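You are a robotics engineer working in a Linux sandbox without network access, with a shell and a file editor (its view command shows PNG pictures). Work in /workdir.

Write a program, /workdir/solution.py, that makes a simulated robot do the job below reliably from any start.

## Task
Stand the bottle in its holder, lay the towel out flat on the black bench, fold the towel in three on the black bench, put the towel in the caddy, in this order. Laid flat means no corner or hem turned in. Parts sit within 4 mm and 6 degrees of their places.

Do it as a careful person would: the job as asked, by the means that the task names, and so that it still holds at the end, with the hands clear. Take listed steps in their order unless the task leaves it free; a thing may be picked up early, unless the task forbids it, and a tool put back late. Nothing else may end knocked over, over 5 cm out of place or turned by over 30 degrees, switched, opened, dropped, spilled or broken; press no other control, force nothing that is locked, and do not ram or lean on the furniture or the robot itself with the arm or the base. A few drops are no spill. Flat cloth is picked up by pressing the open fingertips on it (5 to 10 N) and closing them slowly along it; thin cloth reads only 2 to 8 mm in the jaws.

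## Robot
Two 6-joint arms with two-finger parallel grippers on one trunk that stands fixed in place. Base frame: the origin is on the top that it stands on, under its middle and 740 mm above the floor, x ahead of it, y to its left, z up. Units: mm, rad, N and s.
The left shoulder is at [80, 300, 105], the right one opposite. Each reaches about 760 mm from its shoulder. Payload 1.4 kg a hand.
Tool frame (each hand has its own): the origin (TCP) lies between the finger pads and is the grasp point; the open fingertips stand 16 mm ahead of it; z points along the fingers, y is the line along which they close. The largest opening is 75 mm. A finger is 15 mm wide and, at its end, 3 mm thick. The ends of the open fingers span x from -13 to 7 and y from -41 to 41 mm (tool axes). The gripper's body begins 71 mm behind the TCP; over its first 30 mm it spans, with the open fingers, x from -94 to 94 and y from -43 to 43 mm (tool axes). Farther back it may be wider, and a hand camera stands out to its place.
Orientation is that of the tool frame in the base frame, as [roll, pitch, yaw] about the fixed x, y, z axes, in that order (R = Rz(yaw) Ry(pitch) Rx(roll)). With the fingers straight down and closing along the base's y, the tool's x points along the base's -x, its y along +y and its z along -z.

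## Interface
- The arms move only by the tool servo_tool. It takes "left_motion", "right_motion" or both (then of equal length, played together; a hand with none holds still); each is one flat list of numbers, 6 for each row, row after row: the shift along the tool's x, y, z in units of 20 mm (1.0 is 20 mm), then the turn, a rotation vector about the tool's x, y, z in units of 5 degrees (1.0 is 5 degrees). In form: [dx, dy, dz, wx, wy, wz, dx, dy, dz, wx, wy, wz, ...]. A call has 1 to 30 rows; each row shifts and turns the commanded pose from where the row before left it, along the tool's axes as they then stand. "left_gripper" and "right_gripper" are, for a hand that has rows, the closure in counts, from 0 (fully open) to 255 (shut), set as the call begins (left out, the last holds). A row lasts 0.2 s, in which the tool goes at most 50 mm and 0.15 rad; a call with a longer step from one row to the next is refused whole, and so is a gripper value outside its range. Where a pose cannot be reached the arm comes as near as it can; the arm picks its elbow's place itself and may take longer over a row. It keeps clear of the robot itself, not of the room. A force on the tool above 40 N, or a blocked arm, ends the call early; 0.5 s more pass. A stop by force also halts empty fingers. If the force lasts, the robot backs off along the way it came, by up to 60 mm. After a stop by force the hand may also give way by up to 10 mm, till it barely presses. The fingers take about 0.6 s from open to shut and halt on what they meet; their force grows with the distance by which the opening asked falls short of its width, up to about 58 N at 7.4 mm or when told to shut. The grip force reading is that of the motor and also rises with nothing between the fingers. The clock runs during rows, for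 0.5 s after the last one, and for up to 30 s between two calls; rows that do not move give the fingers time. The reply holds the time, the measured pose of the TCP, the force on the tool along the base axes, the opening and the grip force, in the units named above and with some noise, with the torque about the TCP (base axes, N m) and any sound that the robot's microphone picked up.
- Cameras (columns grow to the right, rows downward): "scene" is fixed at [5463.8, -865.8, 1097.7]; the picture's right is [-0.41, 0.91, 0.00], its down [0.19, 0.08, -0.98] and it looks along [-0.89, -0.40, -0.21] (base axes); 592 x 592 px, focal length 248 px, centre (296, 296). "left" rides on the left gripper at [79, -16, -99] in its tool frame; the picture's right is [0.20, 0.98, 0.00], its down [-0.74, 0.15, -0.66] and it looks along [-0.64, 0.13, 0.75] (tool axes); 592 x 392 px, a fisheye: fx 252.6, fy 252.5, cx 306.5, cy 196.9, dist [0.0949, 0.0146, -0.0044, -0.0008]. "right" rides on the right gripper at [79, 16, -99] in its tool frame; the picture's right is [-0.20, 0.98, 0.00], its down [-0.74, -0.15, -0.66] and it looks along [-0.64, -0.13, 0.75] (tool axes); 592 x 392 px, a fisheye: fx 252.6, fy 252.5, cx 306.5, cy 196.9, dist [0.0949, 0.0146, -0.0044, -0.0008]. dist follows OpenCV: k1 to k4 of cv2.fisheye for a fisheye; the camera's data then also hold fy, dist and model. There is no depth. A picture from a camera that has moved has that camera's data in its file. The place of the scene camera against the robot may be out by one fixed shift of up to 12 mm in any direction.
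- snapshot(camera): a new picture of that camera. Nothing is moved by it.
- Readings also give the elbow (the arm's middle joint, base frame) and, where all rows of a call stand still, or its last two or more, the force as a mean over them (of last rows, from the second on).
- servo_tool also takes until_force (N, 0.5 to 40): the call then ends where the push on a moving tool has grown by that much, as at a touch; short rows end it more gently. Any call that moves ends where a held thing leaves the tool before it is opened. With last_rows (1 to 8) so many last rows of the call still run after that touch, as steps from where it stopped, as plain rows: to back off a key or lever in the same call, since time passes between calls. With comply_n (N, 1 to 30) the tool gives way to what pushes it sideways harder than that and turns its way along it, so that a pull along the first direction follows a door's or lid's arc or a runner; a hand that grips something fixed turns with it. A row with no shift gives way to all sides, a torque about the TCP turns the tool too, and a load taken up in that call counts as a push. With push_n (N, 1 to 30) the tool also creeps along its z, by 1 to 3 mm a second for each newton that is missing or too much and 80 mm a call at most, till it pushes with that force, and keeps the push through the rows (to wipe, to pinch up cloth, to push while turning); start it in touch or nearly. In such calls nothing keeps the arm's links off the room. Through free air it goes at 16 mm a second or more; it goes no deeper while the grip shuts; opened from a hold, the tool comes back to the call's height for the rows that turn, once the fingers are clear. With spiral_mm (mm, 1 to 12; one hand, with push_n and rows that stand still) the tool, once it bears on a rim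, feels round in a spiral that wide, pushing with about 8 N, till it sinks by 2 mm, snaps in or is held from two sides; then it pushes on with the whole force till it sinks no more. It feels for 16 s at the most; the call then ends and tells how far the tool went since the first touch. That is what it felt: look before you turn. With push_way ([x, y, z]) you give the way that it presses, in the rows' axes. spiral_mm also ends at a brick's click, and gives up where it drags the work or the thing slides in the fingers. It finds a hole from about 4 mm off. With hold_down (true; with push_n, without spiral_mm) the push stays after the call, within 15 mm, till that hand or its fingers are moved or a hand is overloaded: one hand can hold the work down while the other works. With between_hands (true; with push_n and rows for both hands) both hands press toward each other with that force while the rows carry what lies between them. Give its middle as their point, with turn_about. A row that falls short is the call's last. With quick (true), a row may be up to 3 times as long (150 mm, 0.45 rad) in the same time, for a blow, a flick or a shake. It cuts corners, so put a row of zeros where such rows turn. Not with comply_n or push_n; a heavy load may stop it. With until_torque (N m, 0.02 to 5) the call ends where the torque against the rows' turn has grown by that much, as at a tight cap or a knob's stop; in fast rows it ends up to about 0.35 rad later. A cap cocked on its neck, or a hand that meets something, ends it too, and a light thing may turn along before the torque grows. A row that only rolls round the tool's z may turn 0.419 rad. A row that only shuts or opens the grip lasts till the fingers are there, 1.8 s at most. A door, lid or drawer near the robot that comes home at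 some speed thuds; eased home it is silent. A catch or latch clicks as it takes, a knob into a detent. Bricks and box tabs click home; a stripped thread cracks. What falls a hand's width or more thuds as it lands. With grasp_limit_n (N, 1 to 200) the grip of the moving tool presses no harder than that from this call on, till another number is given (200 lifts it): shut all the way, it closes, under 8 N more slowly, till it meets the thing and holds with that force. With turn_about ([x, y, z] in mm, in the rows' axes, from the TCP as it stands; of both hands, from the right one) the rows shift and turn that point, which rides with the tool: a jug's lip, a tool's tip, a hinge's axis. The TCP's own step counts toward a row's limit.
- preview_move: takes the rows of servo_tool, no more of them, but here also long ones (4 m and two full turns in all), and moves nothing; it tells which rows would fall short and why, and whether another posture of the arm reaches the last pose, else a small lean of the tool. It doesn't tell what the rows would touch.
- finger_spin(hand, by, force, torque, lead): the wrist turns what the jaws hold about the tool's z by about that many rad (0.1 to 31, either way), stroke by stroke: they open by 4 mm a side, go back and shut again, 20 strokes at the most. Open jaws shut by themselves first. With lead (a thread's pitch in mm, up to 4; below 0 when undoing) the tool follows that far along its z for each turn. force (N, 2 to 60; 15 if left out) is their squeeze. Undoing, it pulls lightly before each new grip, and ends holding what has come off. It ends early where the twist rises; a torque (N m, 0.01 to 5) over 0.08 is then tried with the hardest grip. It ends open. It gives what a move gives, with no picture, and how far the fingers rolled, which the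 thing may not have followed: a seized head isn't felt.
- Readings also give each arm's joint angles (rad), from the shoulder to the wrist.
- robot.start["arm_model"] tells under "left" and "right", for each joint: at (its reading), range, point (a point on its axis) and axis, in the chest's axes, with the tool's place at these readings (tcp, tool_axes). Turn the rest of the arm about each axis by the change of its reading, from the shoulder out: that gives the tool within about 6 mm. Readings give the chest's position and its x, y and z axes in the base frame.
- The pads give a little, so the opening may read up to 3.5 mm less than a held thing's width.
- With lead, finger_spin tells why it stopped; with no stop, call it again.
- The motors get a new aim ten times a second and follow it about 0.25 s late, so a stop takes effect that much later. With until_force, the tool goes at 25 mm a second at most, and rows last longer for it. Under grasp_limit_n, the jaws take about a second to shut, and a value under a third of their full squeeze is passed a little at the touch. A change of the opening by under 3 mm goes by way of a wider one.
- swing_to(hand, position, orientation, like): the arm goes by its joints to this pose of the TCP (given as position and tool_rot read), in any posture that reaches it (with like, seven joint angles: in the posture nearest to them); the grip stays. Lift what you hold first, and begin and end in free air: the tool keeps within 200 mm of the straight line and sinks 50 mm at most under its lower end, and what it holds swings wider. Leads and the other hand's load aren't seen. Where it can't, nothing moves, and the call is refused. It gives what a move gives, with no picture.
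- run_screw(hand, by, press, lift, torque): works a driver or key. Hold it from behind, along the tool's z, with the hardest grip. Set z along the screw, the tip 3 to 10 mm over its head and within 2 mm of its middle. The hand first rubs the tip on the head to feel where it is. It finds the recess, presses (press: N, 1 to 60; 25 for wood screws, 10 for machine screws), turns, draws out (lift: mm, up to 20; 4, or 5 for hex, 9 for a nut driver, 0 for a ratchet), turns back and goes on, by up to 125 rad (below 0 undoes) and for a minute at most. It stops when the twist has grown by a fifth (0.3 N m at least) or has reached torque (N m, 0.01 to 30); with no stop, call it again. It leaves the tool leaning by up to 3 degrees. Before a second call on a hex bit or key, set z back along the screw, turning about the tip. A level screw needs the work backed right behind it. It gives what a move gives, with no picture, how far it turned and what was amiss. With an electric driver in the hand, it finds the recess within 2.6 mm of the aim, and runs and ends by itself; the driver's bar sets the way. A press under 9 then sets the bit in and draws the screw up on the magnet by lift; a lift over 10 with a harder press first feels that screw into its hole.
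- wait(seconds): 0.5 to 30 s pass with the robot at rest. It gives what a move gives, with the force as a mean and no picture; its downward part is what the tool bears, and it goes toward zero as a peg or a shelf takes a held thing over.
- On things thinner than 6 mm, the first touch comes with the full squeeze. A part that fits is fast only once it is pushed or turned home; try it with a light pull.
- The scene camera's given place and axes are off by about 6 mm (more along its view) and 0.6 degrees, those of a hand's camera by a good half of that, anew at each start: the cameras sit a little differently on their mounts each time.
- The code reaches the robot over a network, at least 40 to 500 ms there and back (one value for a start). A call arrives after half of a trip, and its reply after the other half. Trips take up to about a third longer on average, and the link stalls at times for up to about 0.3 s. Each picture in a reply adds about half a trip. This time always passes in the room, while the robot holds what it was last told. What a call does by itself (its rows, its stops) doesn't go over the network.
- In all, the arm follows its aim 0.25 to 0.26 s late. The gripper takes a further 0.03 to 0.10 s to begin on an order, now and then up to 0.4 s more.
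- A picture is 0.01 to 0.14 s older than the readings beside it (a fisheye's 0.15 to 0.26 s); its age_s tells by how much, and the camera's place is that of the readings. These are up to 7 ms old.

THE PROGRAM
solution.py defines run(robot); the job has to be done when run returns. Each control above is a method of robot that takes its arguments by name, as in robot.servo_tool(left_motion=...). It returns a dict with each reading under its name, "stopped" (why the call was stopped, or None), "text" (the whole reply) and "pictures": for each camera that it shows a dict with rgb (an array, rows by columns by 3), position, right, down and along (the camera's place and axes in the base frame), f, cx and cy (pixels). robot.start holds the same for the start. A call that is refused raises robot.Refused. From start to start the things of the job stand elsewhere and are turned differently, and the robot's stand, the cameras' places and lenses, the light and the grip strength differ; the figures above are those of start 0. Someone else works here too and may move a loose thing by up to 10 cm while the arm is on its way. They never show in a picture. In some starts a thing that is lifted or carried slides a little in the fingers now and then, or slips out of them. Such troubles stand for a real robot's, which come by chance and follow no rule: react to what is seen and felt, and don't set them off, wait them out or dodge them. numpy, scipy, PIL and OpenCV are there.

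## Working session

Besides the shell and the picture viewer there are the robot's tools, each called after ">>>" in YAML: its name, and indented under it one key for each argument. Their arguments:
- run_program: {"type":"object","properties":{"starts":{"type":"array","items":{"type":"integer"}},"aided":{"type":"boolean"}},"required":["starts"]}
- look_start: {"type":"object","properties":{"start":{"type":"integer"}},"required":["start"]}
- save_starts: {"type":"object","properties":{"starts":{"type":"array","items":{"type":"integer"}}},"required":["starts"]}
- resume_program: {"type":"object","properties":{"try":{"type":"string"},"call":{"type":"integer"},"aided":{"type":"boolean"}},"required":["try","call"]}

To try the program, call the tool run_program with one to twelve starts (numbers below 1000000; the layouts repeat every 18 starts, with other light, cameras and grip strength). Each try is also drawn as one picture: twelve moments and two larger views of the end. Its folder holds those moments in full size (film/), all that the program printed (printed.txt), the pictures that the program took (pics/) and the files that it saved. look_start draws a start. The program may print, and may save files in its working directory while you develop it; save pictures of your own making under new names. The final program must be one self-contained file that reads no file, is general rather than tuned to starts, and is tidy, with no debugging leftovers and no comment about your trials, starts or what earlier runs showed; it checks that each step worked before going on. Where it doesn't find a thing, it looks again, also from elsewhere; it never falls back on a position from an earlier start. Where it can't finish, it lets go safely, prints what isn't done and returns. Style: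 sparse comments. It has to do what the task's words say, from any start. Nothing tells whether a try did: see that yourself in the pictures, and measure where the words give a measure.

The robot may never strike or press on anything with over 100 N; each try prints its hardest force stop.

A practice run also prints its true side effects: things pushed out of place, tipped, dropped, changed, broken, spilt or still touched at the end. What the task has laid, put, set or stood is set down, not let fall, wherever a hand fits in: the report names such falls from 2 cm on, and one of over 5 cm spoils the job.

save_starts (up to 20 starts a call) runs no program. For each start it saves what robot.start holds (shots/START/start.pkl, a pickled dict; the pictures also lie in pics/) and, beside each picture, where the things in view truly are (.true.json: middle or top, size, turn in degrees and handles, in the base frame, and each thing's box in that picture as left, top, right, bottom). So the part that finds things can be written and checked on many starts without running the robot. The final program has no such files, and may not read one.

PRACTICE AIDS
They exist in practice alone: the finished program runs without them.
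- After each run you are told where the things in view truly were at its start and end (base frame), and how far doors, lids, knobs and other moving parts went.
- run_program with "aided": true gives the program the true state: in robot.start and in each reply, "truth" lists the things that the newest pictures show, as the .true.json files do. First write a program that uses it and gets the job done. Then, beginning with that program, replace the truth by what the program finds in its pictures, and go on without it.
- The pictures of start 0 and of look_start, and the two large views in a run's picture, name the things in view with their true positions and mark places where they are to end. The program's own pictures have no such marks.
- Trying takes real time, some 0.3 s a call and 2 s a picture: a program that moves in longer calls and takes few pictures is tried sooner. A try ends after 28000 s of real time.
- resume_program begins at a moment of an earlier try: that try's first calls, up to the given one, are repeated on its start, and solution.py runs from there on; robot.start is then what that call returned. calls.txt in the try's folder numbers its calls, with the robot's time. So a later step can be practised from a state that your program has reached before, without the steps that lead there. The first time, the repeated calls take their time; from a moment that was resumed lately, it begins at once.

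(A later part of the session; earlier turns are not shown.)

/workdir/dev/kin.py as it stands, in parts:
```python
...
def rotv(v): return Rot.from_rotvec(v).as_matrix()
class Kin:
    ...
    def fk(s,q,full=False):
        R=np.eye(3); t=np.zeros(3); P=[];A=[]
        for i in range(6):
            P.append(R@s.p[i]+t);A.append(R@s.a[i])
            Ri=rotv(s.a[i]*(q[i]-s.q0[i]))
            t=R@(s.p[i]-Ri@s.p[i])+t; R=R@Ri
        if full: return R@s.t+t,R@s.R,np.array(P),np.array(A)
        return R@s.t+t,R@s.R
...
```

View /workdir/runs/004_start4/film.png

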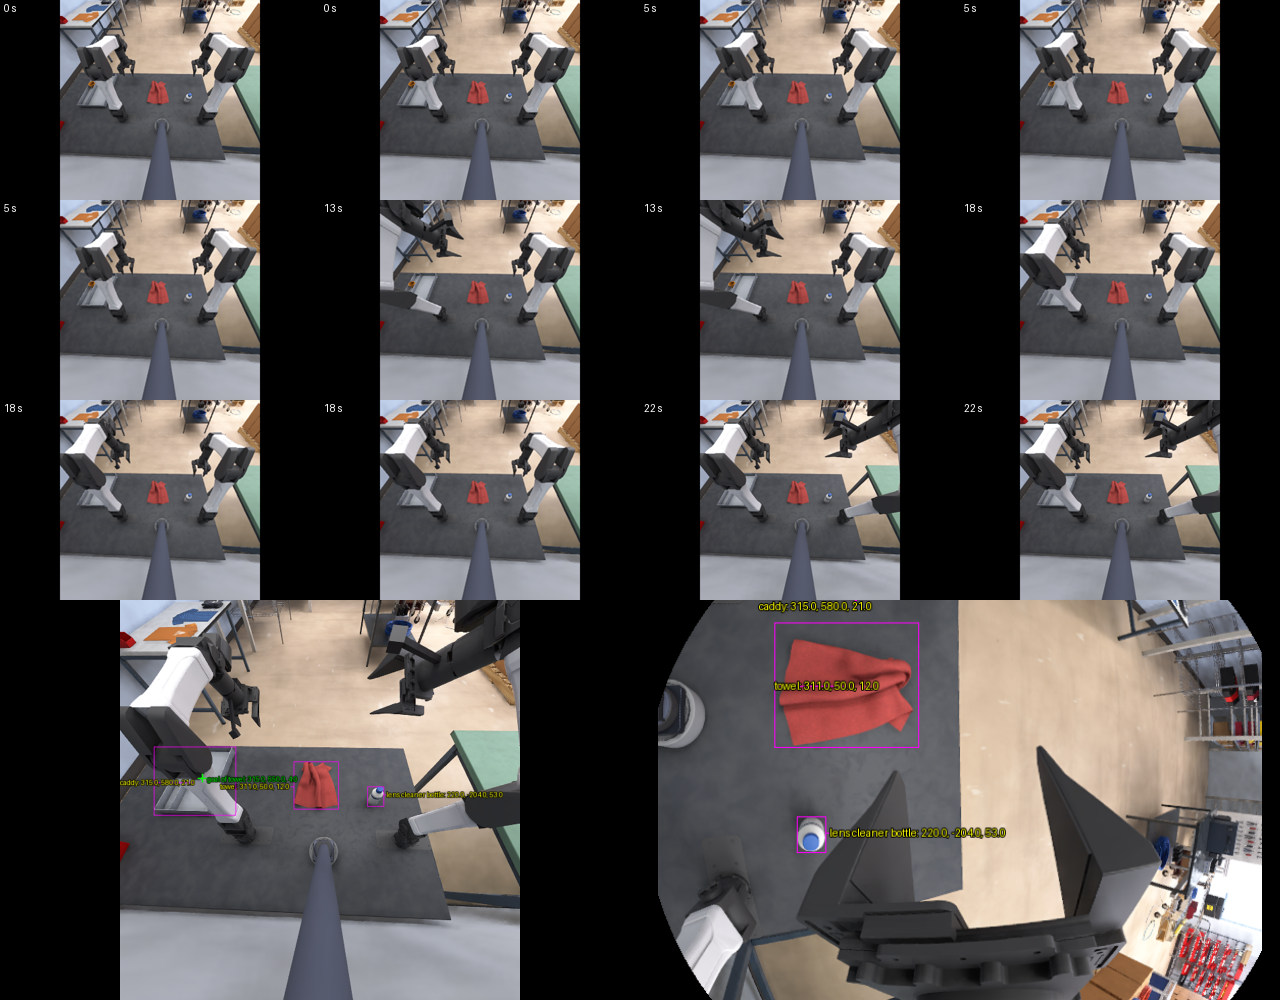

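```bash
cd /workdir; cat > dev/mont.py <<'EOF'
import sys
from PIL import Image, ImageDraw
def mont(files,out,cols=2,scale=1.0):
    ims=[Image.open(f).convert('RGB') for f in files]
    w=int(max(i.width for i in ims)*scale);h=int(max(i.height for i in ims)*scale)
    W=Image.new('RGB',(cols*w,((len(ims)+cols-1)//cols)*h))
    for k,(i,f) in enumerate(zip(ims,files)):
        i=i.resize((int(i.width*scale),int(i.height*scale)),Image.LANCZOS)
        ImageDraw.Draw(i).text((3,3),'/'.join(x for x in f.split('/')[-3:] if x not in('pics','runs')),fill=(255,255,0))
        W.paste(i,((k%cols)*w,(k//cols)*h))
    W.save(out)
if __name__=='__main__':
    mont(sys.argv[3:],'/workdir/pics/m.png',int(sys.argv[1]),float(sys.argv[2]))
EOF
python3 dev/mont.py 2 1.4 runs/004_start4/pics/0[12]*.png
```

```text
(no output)
```

View /workdir/pics/m.png

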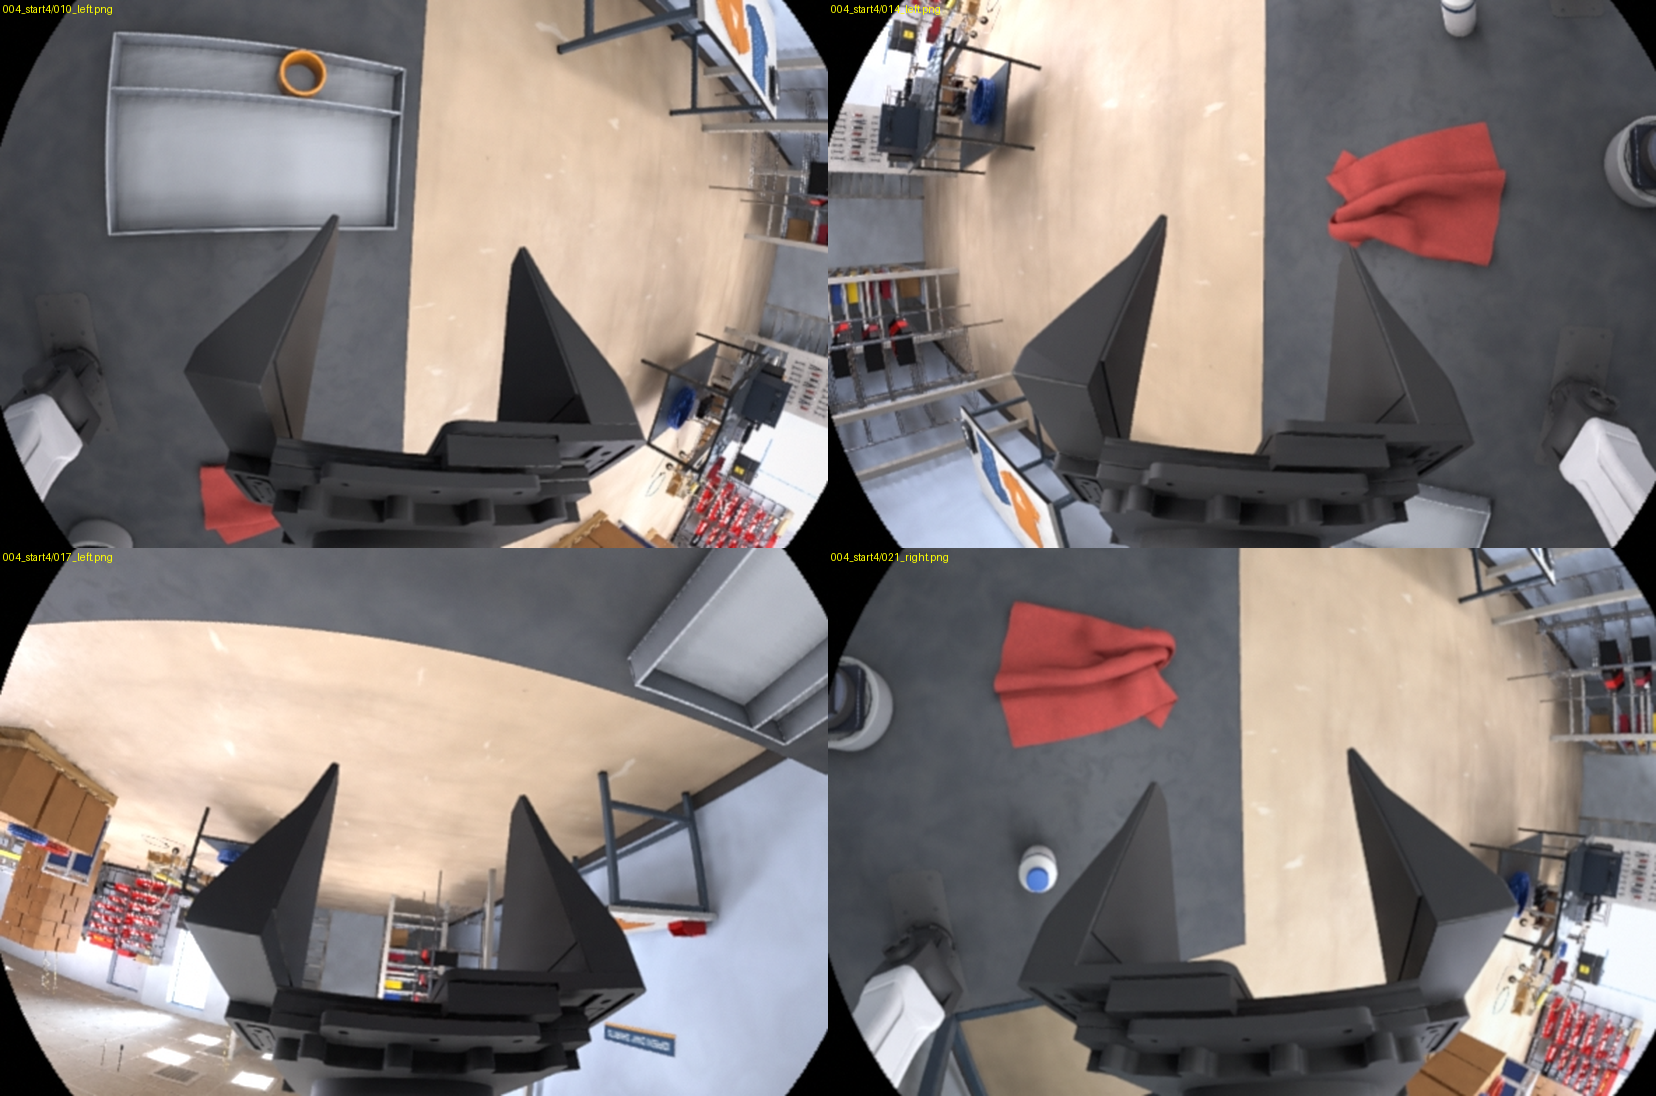

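```bash
cd /workdir/dev; cat > cam.py <<'EOF'
import numpy as np, cv2, json
from PIL import Image
class Cam:
    def __init__(s,d,rgb=None):
        s.d=d; s.rgb=d['rgb'] if rgb is None else rgb
        s.p=np.array(d['position'],float); R=np.array([d['right'],d['down'],d['along']],float).T
        u,_,vt=np.linalg.svd(R); s.R=u@vt
        s.f=np.array([d['f'],d.get('fy',d['f'])]); s.c=np.array([d['cx'],d['cy']]); s.k=d.get('dist')
    def pc(s,Q):
        if s.k is None: return s.c+s.f*Q[...,:2]/Q[...,2:]
        r=np.hypot(Q[...,0],Q[...,1])+1e-9; th=np.arctan2(r,Q[...,2]); t2=np.minimum(th,1.5)**2;k=s.k
        td=th*(1+t2*(k[0]+t2*(k[1]+t2*(k[2]+t2*k[3]))))
        return s.c+s.f*Q[...,:2]*(td/r)[...,None]
    def proj(s,P): return s.pc((np.asarray(P,float)-s.p)@s.R)
    def rayc(s,uv):
        m=(np.asarray(uv,float)-s.c)/s.f; td=np.hypot(m[...,0],m[...,1])+1e-9; th=td.copy();k=s.k
        for i in range(12):
            t2=th*th; th=th-(th*(1+t2*(k[0]+t2*(k[1]+t2*(k[2]+t2*k[3]))))-td)/(1+t2*(3*k[0]+t2*(5*k[1]+t2*(7*k[2]+t2*9*k[3]))))
        return np.concatenate([m*(np.sin(th)/td)[...,None],np.cos(th)[...,None]],-1)
    def hit(s,uv,z=0):
        d=s.rayc(uv)@s.R.T; return s.p+d*((z-s.p[2])/d[...,2])[...,None]
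    def ortho(s,x0,x1,y0,y1,z=0,res=1.):
        xs=np.arange(x1,x0,-res);ys=np.arange(y1,y0,-res)
        X,Y=np.meshgrid(xs,ys,indexing='ij'); uv=s.proj(np.stack([X,Y,0*X+z],-1)).astype(np.float32)
        return cv2.remap(s.rgb,uv[...,0],uv[...,1],cv2.INTER_CUBIC)
def load(f):
    return Cam(json.load(open(f[:-4]+'.json')),np.array(Image.open(f).convert('RGB')))
EOF
python3 -c "
from cam import *
o=[]
for f in ['010_left','014_left','021_right']:
    c=load(f'../runs/004_start4/pics/{f}.png'); z=42 if f=='010_left' else 0
    y1=800 if z else 400
    im=c.ortho(-100,600,y1-800,y1,z)
    P=lambda x,y:(int(y1-y),int(600-x))
    for x,y in [(397,-31),(381,57),(199,90),(199,-56),(0,0),(60,300),(60,-300),(220,-204)]: cv2.circle(im,P(x,y),3,(0,255,0),-1)
    cv2.rectangle(im,P(140,470),P(490,690),(0,255,255),1); cv2.rectangle(im,P(-175,-390),P(525,890),(0,255,255),1)
    o.append(im)
Image.fromarray(np.hstack(o)).resize((1920,560)).save('../pics/m.png')
"
```

```text
(no output)
```

View /workdir/pics/m.png

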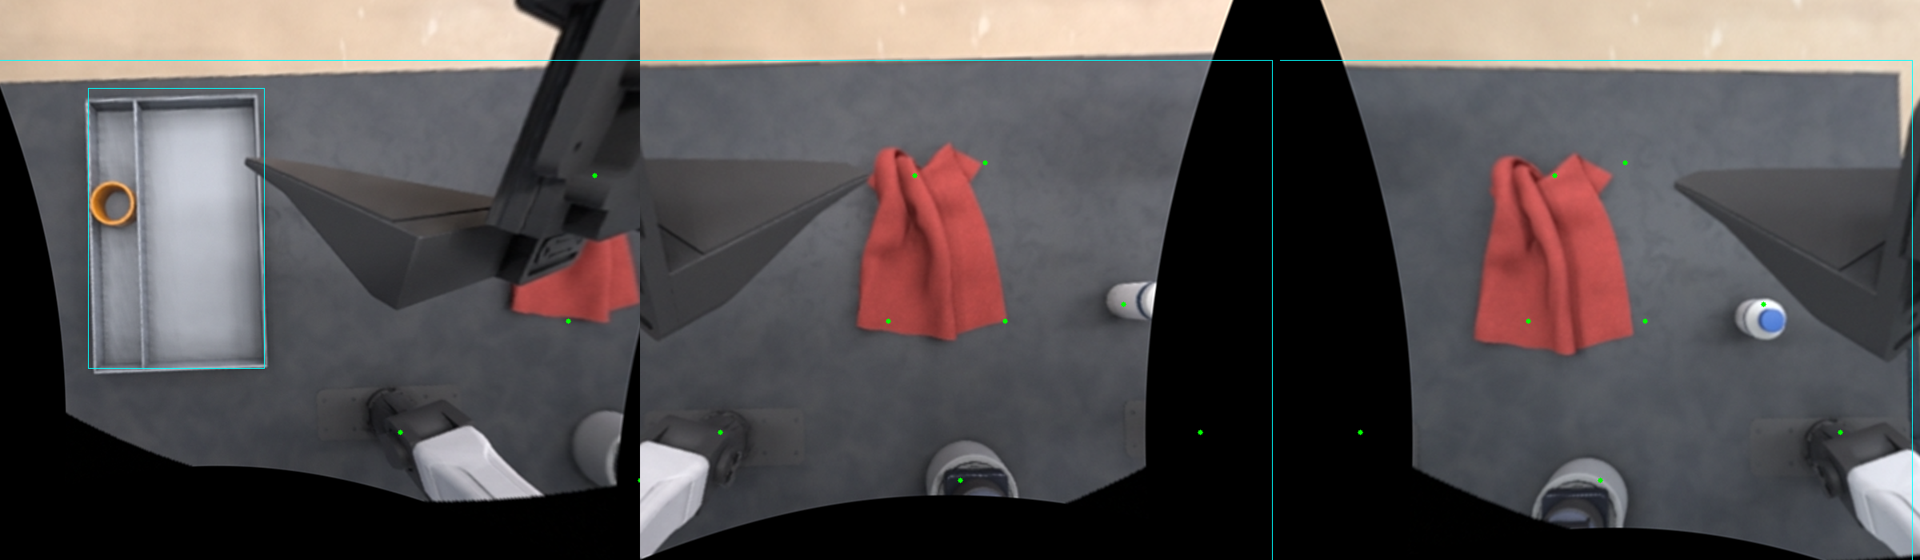

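```bash
cd /workdir/dev && cat > mot.py <<'EOF'
HANDS=('left','right')
class Rig:
    def __init__(s,robot):
        s.robot=robot; s.r=robot.start; s.log=[('start',robot.start)]
        s.K={h:Kin(robot.start['arm_model'][h]) for h in HANDS} if 'arm_model' in robot.start else pickle.loads(KP)
    def q(s,h): return np.array(s.r[h+'_joint angles'])[[0,1,3,4,5,6]]
    def pose(s,h): return np.array(s.r[h+'_position']),Rot.from_euler('xyz',s.r[h+'_tool_rot']).as_matrix()
    def call(s,**kw):
        s.r=s.robot.servo_tool(**kw); s.log.append(('servo',s.r))
        if s.r['stopped']: print('stopped',s.r['stopped'])
        return s.r
    def snap(s,h):
        r=s.robot.snapshot(camera=h); s.log.append(('snap',dict(r,reading=s.r))); return r['pictures'][h]
    def play(s,paths,grip=None,still=0,**kw):
        n=max(len(p) for p in paths.values())+still
        rows={}
        for h,path in paths.items():
            p,R=s.pose(h); out=[]
            for p2,R2 in path:
                out.append(np.r_[R.T@(p2-p)/20,Rot.from_matrix(R.T@R2).as_rotvec()/np.radians(5)]); p,R=p2,R2
            rows[h]=np.array(out+[np.zeros(6)]*(n-len(out)))
        for a in range(0,n,30):
            k=dict(kw)
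            for h in rows:
                k[h+'_motion']=[float(x) for x in rows[h][a:a+30].ravel()]
                if grip and h in grip: k[h+'_gripper']=grip[h]
            s.call(**k)
            if s.r['stopped']: break
        return s.r
    def jpath(s,h,q1,step=40):
        q0=s.q(h); K=s.K[h]; p0,R0=s.pose(h); pk,Rk=K.fk(q0)
        for n in range(1,80):
            path=[K.fk(q0+(q1-q0)*t) for t in np.linspace(0,1,n+1)]
            if all(np.linalg.norm(a[0]-b[0])<step and Rot.from_matrix(a[1].T@b[1]).magnitude()<0.135 for a,b in zip(path,path[1:])): break
        D=R0@Rk.T
        return [(p+p0-pk,D@R) for p,R in path[1:]]
    def joints(s,goals,**kw): return s.play({h:s.jpath(h,np.array(q)) for h,q in goals.items()},**kw)
    def lpath(s,start,goal,step=40):
        (p0,R0),(p1,R1)=start,goal; w=Rot.from_matrix(R1@R0.T).as_rotvec()
        n=int(max(np.linalg.norm(p1-p0)/step,np.linalg.norm(w)/0.135))+1
        return [(p0+(p1-p0)*t,rotv(w*t)@R0) for t in np.linspace(0,1,n+1)[1:]]
    def line(s,goals,step=40,**kw): return s.play({h:s.lpath(s.pose(h),(np.array(g[0],float),g[1]),step) for h,g in goals.items()},**kw)
def run(robot):
    g=Rig(robot)
    try: go(g)
    finally: pickle.dump(g.log,open('log.pkl','wb'))
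EOF
cat > t2.py <<'EOF'
def go(g):
    rng=np.random.default_rng(1)
    C=np.array([-.64,0,.75])
    def sample(h):
        K=g.K[h]; sg=1 if h=='left' else -1
        while True:
            q=rng.uniform(K.lim[:,0]+0.08,K.lim[:,1]-0.08); q[0]=rng.uniform(-0.9,0.9);q[3]=rng.uniform(0.6,1.45)
            p,R,P,A=K.fk(q,True); c=p+R@[79,0,-99]; a=R@C
            if p[2]<160 or c[2]<220 or p[1]*sg<130 or c[1]*sg<110 or p[0]<200 or p[0]>480 or c[0]<170 or a[2]>-0.65 or p[1]*sg>560: continue
            t=c+a*(-c[2]/a[2])
            if t[0]>480 or t[0]<100 or t[1]<-330 or t[1]>700: continue
            q0=g.q(h)
            if min(K.fk(q0+(q-q0)*t)[0][2] for t in np.linspace(0.2,1,8))<135: continue
            return q
    g.joints({h:[0,0.1,1.2,1.35,1.57,0] for h in HANDS})
    for i in range(22):
        g.joints({h:sample(h) for h in HANDS},still=2)
        for h in HANDS: g.snap(h)
EOF
cat > mk.sh <<'EOF'
cd /workdir/dev; (sed '/^if __name__/,$d' kin.py; cat mot.py "$@") > ../solution.py; python3 -m py_compile ../solution.py; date
EOF
sh mk.sh t2.py
```

```text
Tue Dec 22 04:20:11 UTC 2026
```

>>> run_program:
  starts: [4,0]
  aided: true

```text
start 4: the program ran to its end; ended at 152 s after 75 calls; force stops 0; side effects: none; picture: runs/005_start4/film.png
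truly, at the start (base frame, mm): lens cleaner bottle middle [220.0, -204.0, 53.0], turned -42.0 degrees; towel middle [311.0, 50.0, 12.0], its own corners [[397.0, -31.0, 1.0], [381.0, 57.0, 1.0], [199.0, 90.0, 1.0], [199.0, -56.0, 1.0]], 40% lying open; black bench top [175.0, 250.0, 0.0], turned 90.0 degrees; caddy top [315.0, 550.0, 4.0], turned 90.0 degrees; caddy middle [315.0, 580.0, 21.0], turned 90.0 degrees
truly, at the end (base frame, mm): lens cleaner bottle middle [220.0, -203.0, 53.0], turned -42.0 degrees; towel middle [311.0, 50.0, 12.0], its own corners [[397.0, -31.0, 1.0], [381.0, 57.0, 1.0], [199.0, 90.0, 1.0], [199.0, -56.0, 1.0]], 40% lying open; black bench top [175.0, 250.0, 0.0], turned 90.0 degrees; caddy top [315.0, 550.0, 4.0], turned 90.0 degrees; caddy middle [315.0, 580.0, 21.0], turned 90.0 degrees

start 0: the program ran to its end; ended at 121 s after 75 calls; force stops 0; side effects: none; picture: runs/005_start0/film.png
truly, at the start (base frame, mm): towel middle [386.0, -12.0, 12.0], its own corners [[404.0, -58.0, 2.0], [459.0, -6.0, 1.0], [274.0, 15.0, 1.0], [295.0, -132.0, 1.0]], 36% lying open; black bench top [175.0, 300.0, 0.0], turned 90.0 degrees; caddy top [315.0, 600.0, 4.0], turned 90.0 degrees; caddy middle [315.0, 630.0, 21.0], turned 90.0 degrees
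truly, at the end (base frame, mm): lens cleaner bottle middle [144.0, -23.0, 53.0], turned 108.0 degrees; towel middle [386.0, -12.0, 12.0], its own corners [[404.0, -58.0, 2.0], [459.0, -6.0, 1.0], [274.0, 15.0, 1.0], [295.0, -132.0, 1.0]], 36% lying open; black bench top [175.0, 300.0, 0.0], turned 90.0 degrees; caddy top [315.0, 600.0, 4.0], turned 90.0 degrees; caddy middle [315.0, 630.0, 21.0], turned 90.0 degrees
```

```bash
cd /workdir; python3 dev/mont.py 4 0.8 $(ls runs/005_start0/pics/*.png | sed -n 4,19p)
```

```text
(no output)
```

View /workdir/pics/m.png

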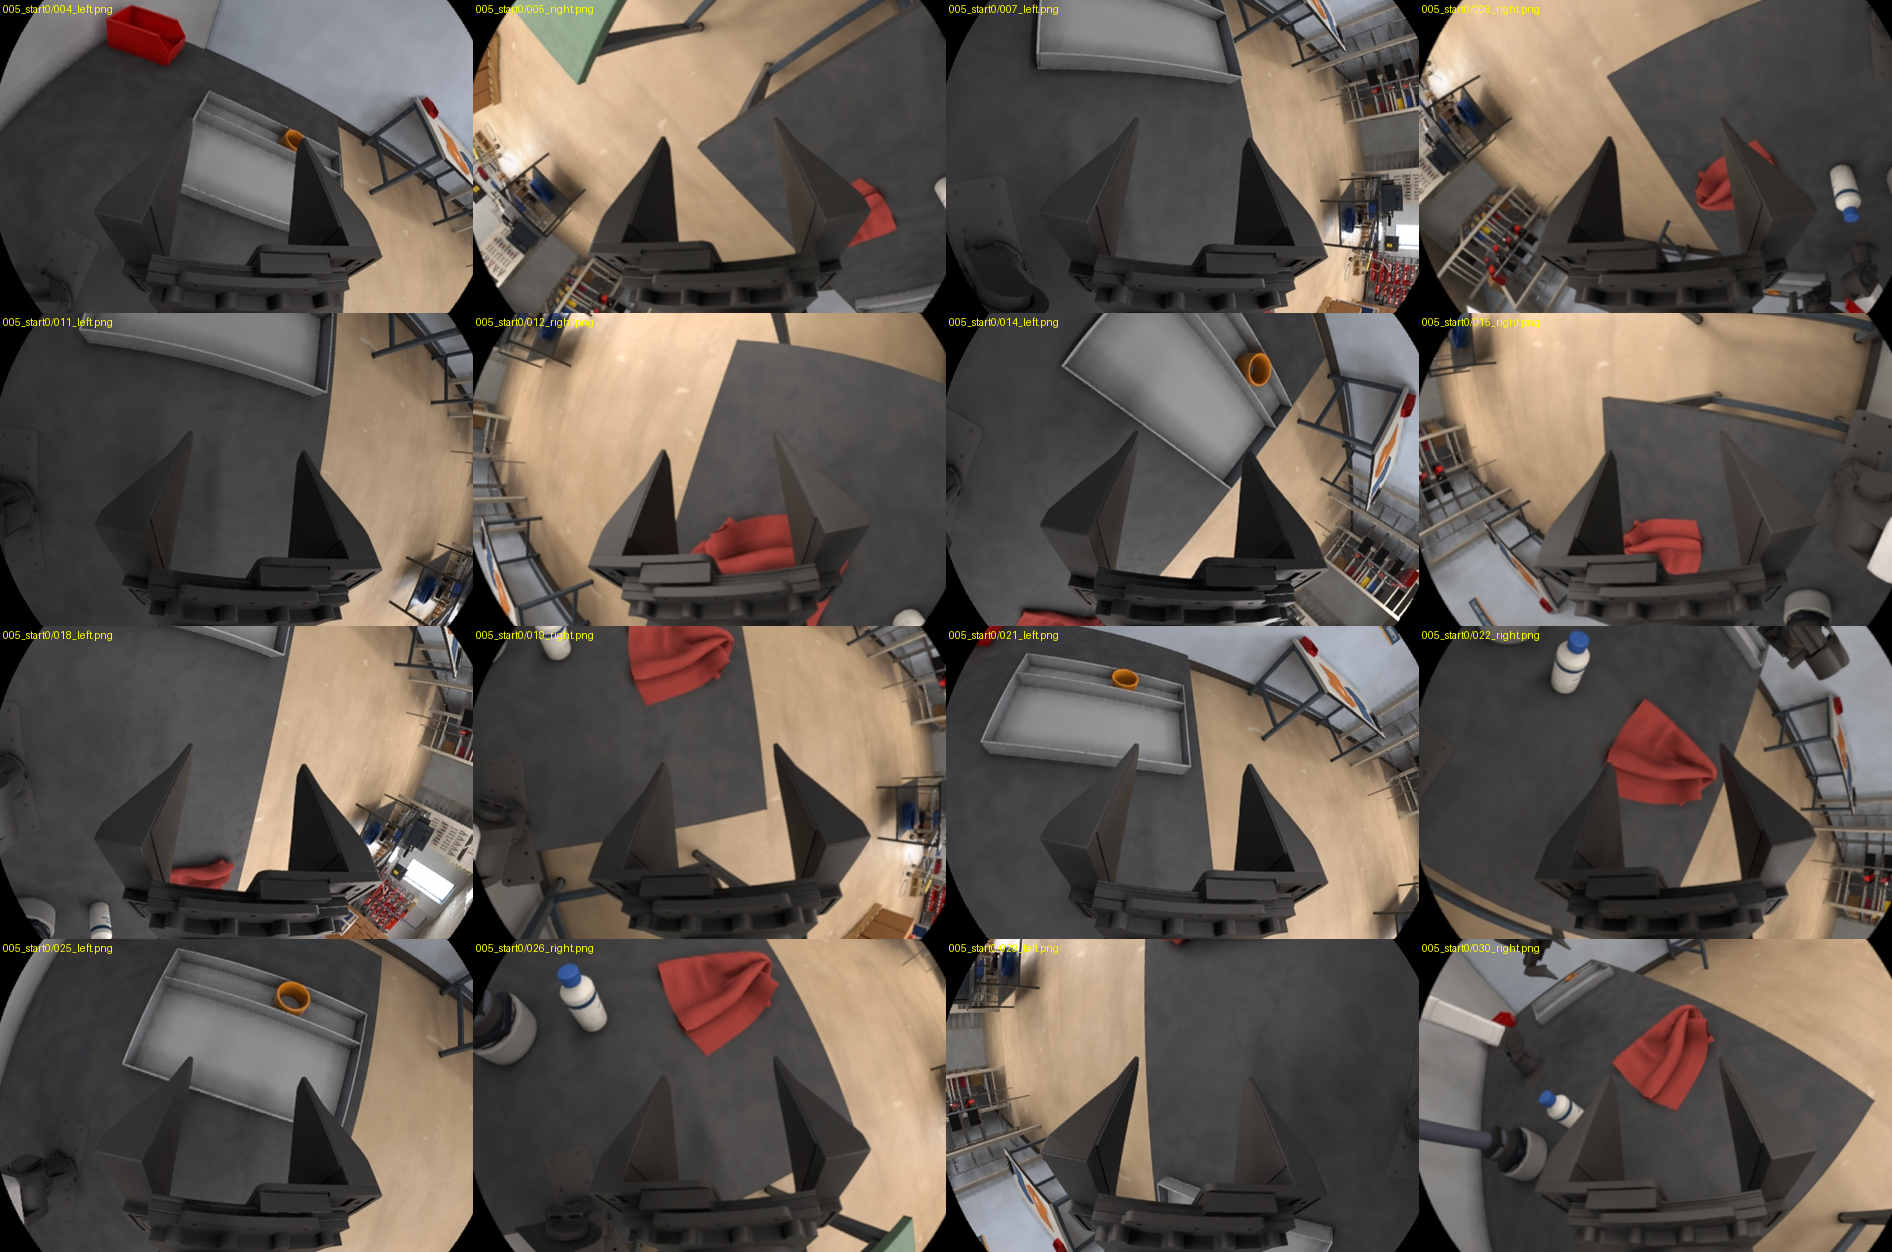

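```bash
cd /workdir/dev; python3 -c "
from cam import *
o=[]
for f in ['005_start0/pics/019_right','005_start0/pics/022_right','005_start0/pics/026_right','004_start4/pics/014_left','004_start4/pics/021_right','005_start0/pics/029_left']:
    c=load(f'../runs/{f}.png')
    im=c.ortho(-50,550,-350,350,0,1.2).astype(np.float32).mean(2)
    l=np.log(im+5); hp=cv2.GaussianBlur(l,(0,0),1.5)-cv2.GaussianBlur(l,(0,0),10)
    o.append(np.clip(128+hp*2500,0,255).astype(np.uint8))
Image.fromarray(np.vstack([np.hstack(o[:3]),np.hstack(o[3:])])).save('../pics/m.png')
"
```

```text
(no output)
```

View /workdir/pics/m.png

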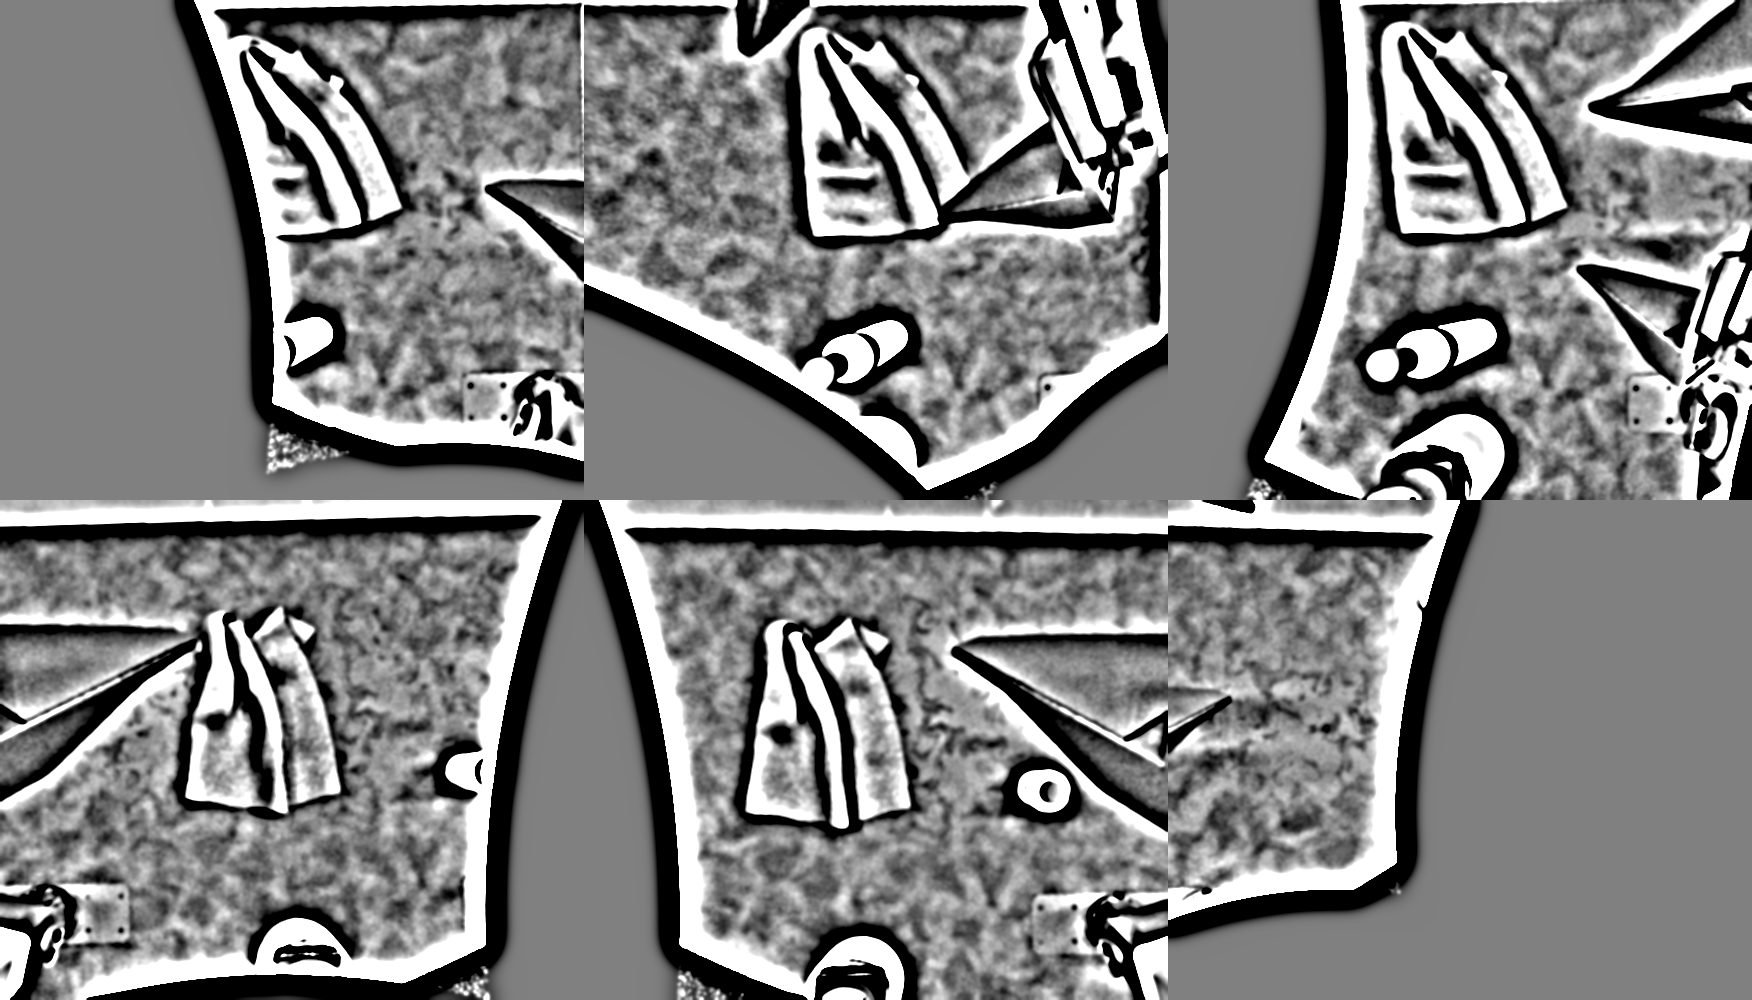

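```bash
cd /workdir/dev; python3 -c "
from cam import *
import glob
o=[]
for run in ('005_start0','005_start4'):
  r=[]
  for h in ('left','right'):
    A=np.array([np.array(Image.open(f).convert('RGB')) for f in glob.glob(f'../runs/{run}/pics/*_{h}.png')]).max(3).max(0)
    im=cv2.resize(np.dstack([A]*3),None,fx=1.6,fy=1.6)
    for x in range(0,592,50): cv2.line(im,(int(x*1.6),0),(int(x*1.6),700),(255,0,0),1); cv2.putText(im,str(x),(int(x*1.6),12),0,0.4,(0,0,255))
    for y in range(0,392,50): cv2.line(im,(0,int(y*1.6)),(1000,int(y*1.6)),(255,0,0),1); cv2.putText(im,str(y),(0,int(y*1.6)),0,0.4,(0,0,255))
    r.append(im)
  o.append(np.hstack(r))
Image.fromarray(np.vstack(o)).save('../pics/m.png')
"
```

```text
(no output)
```

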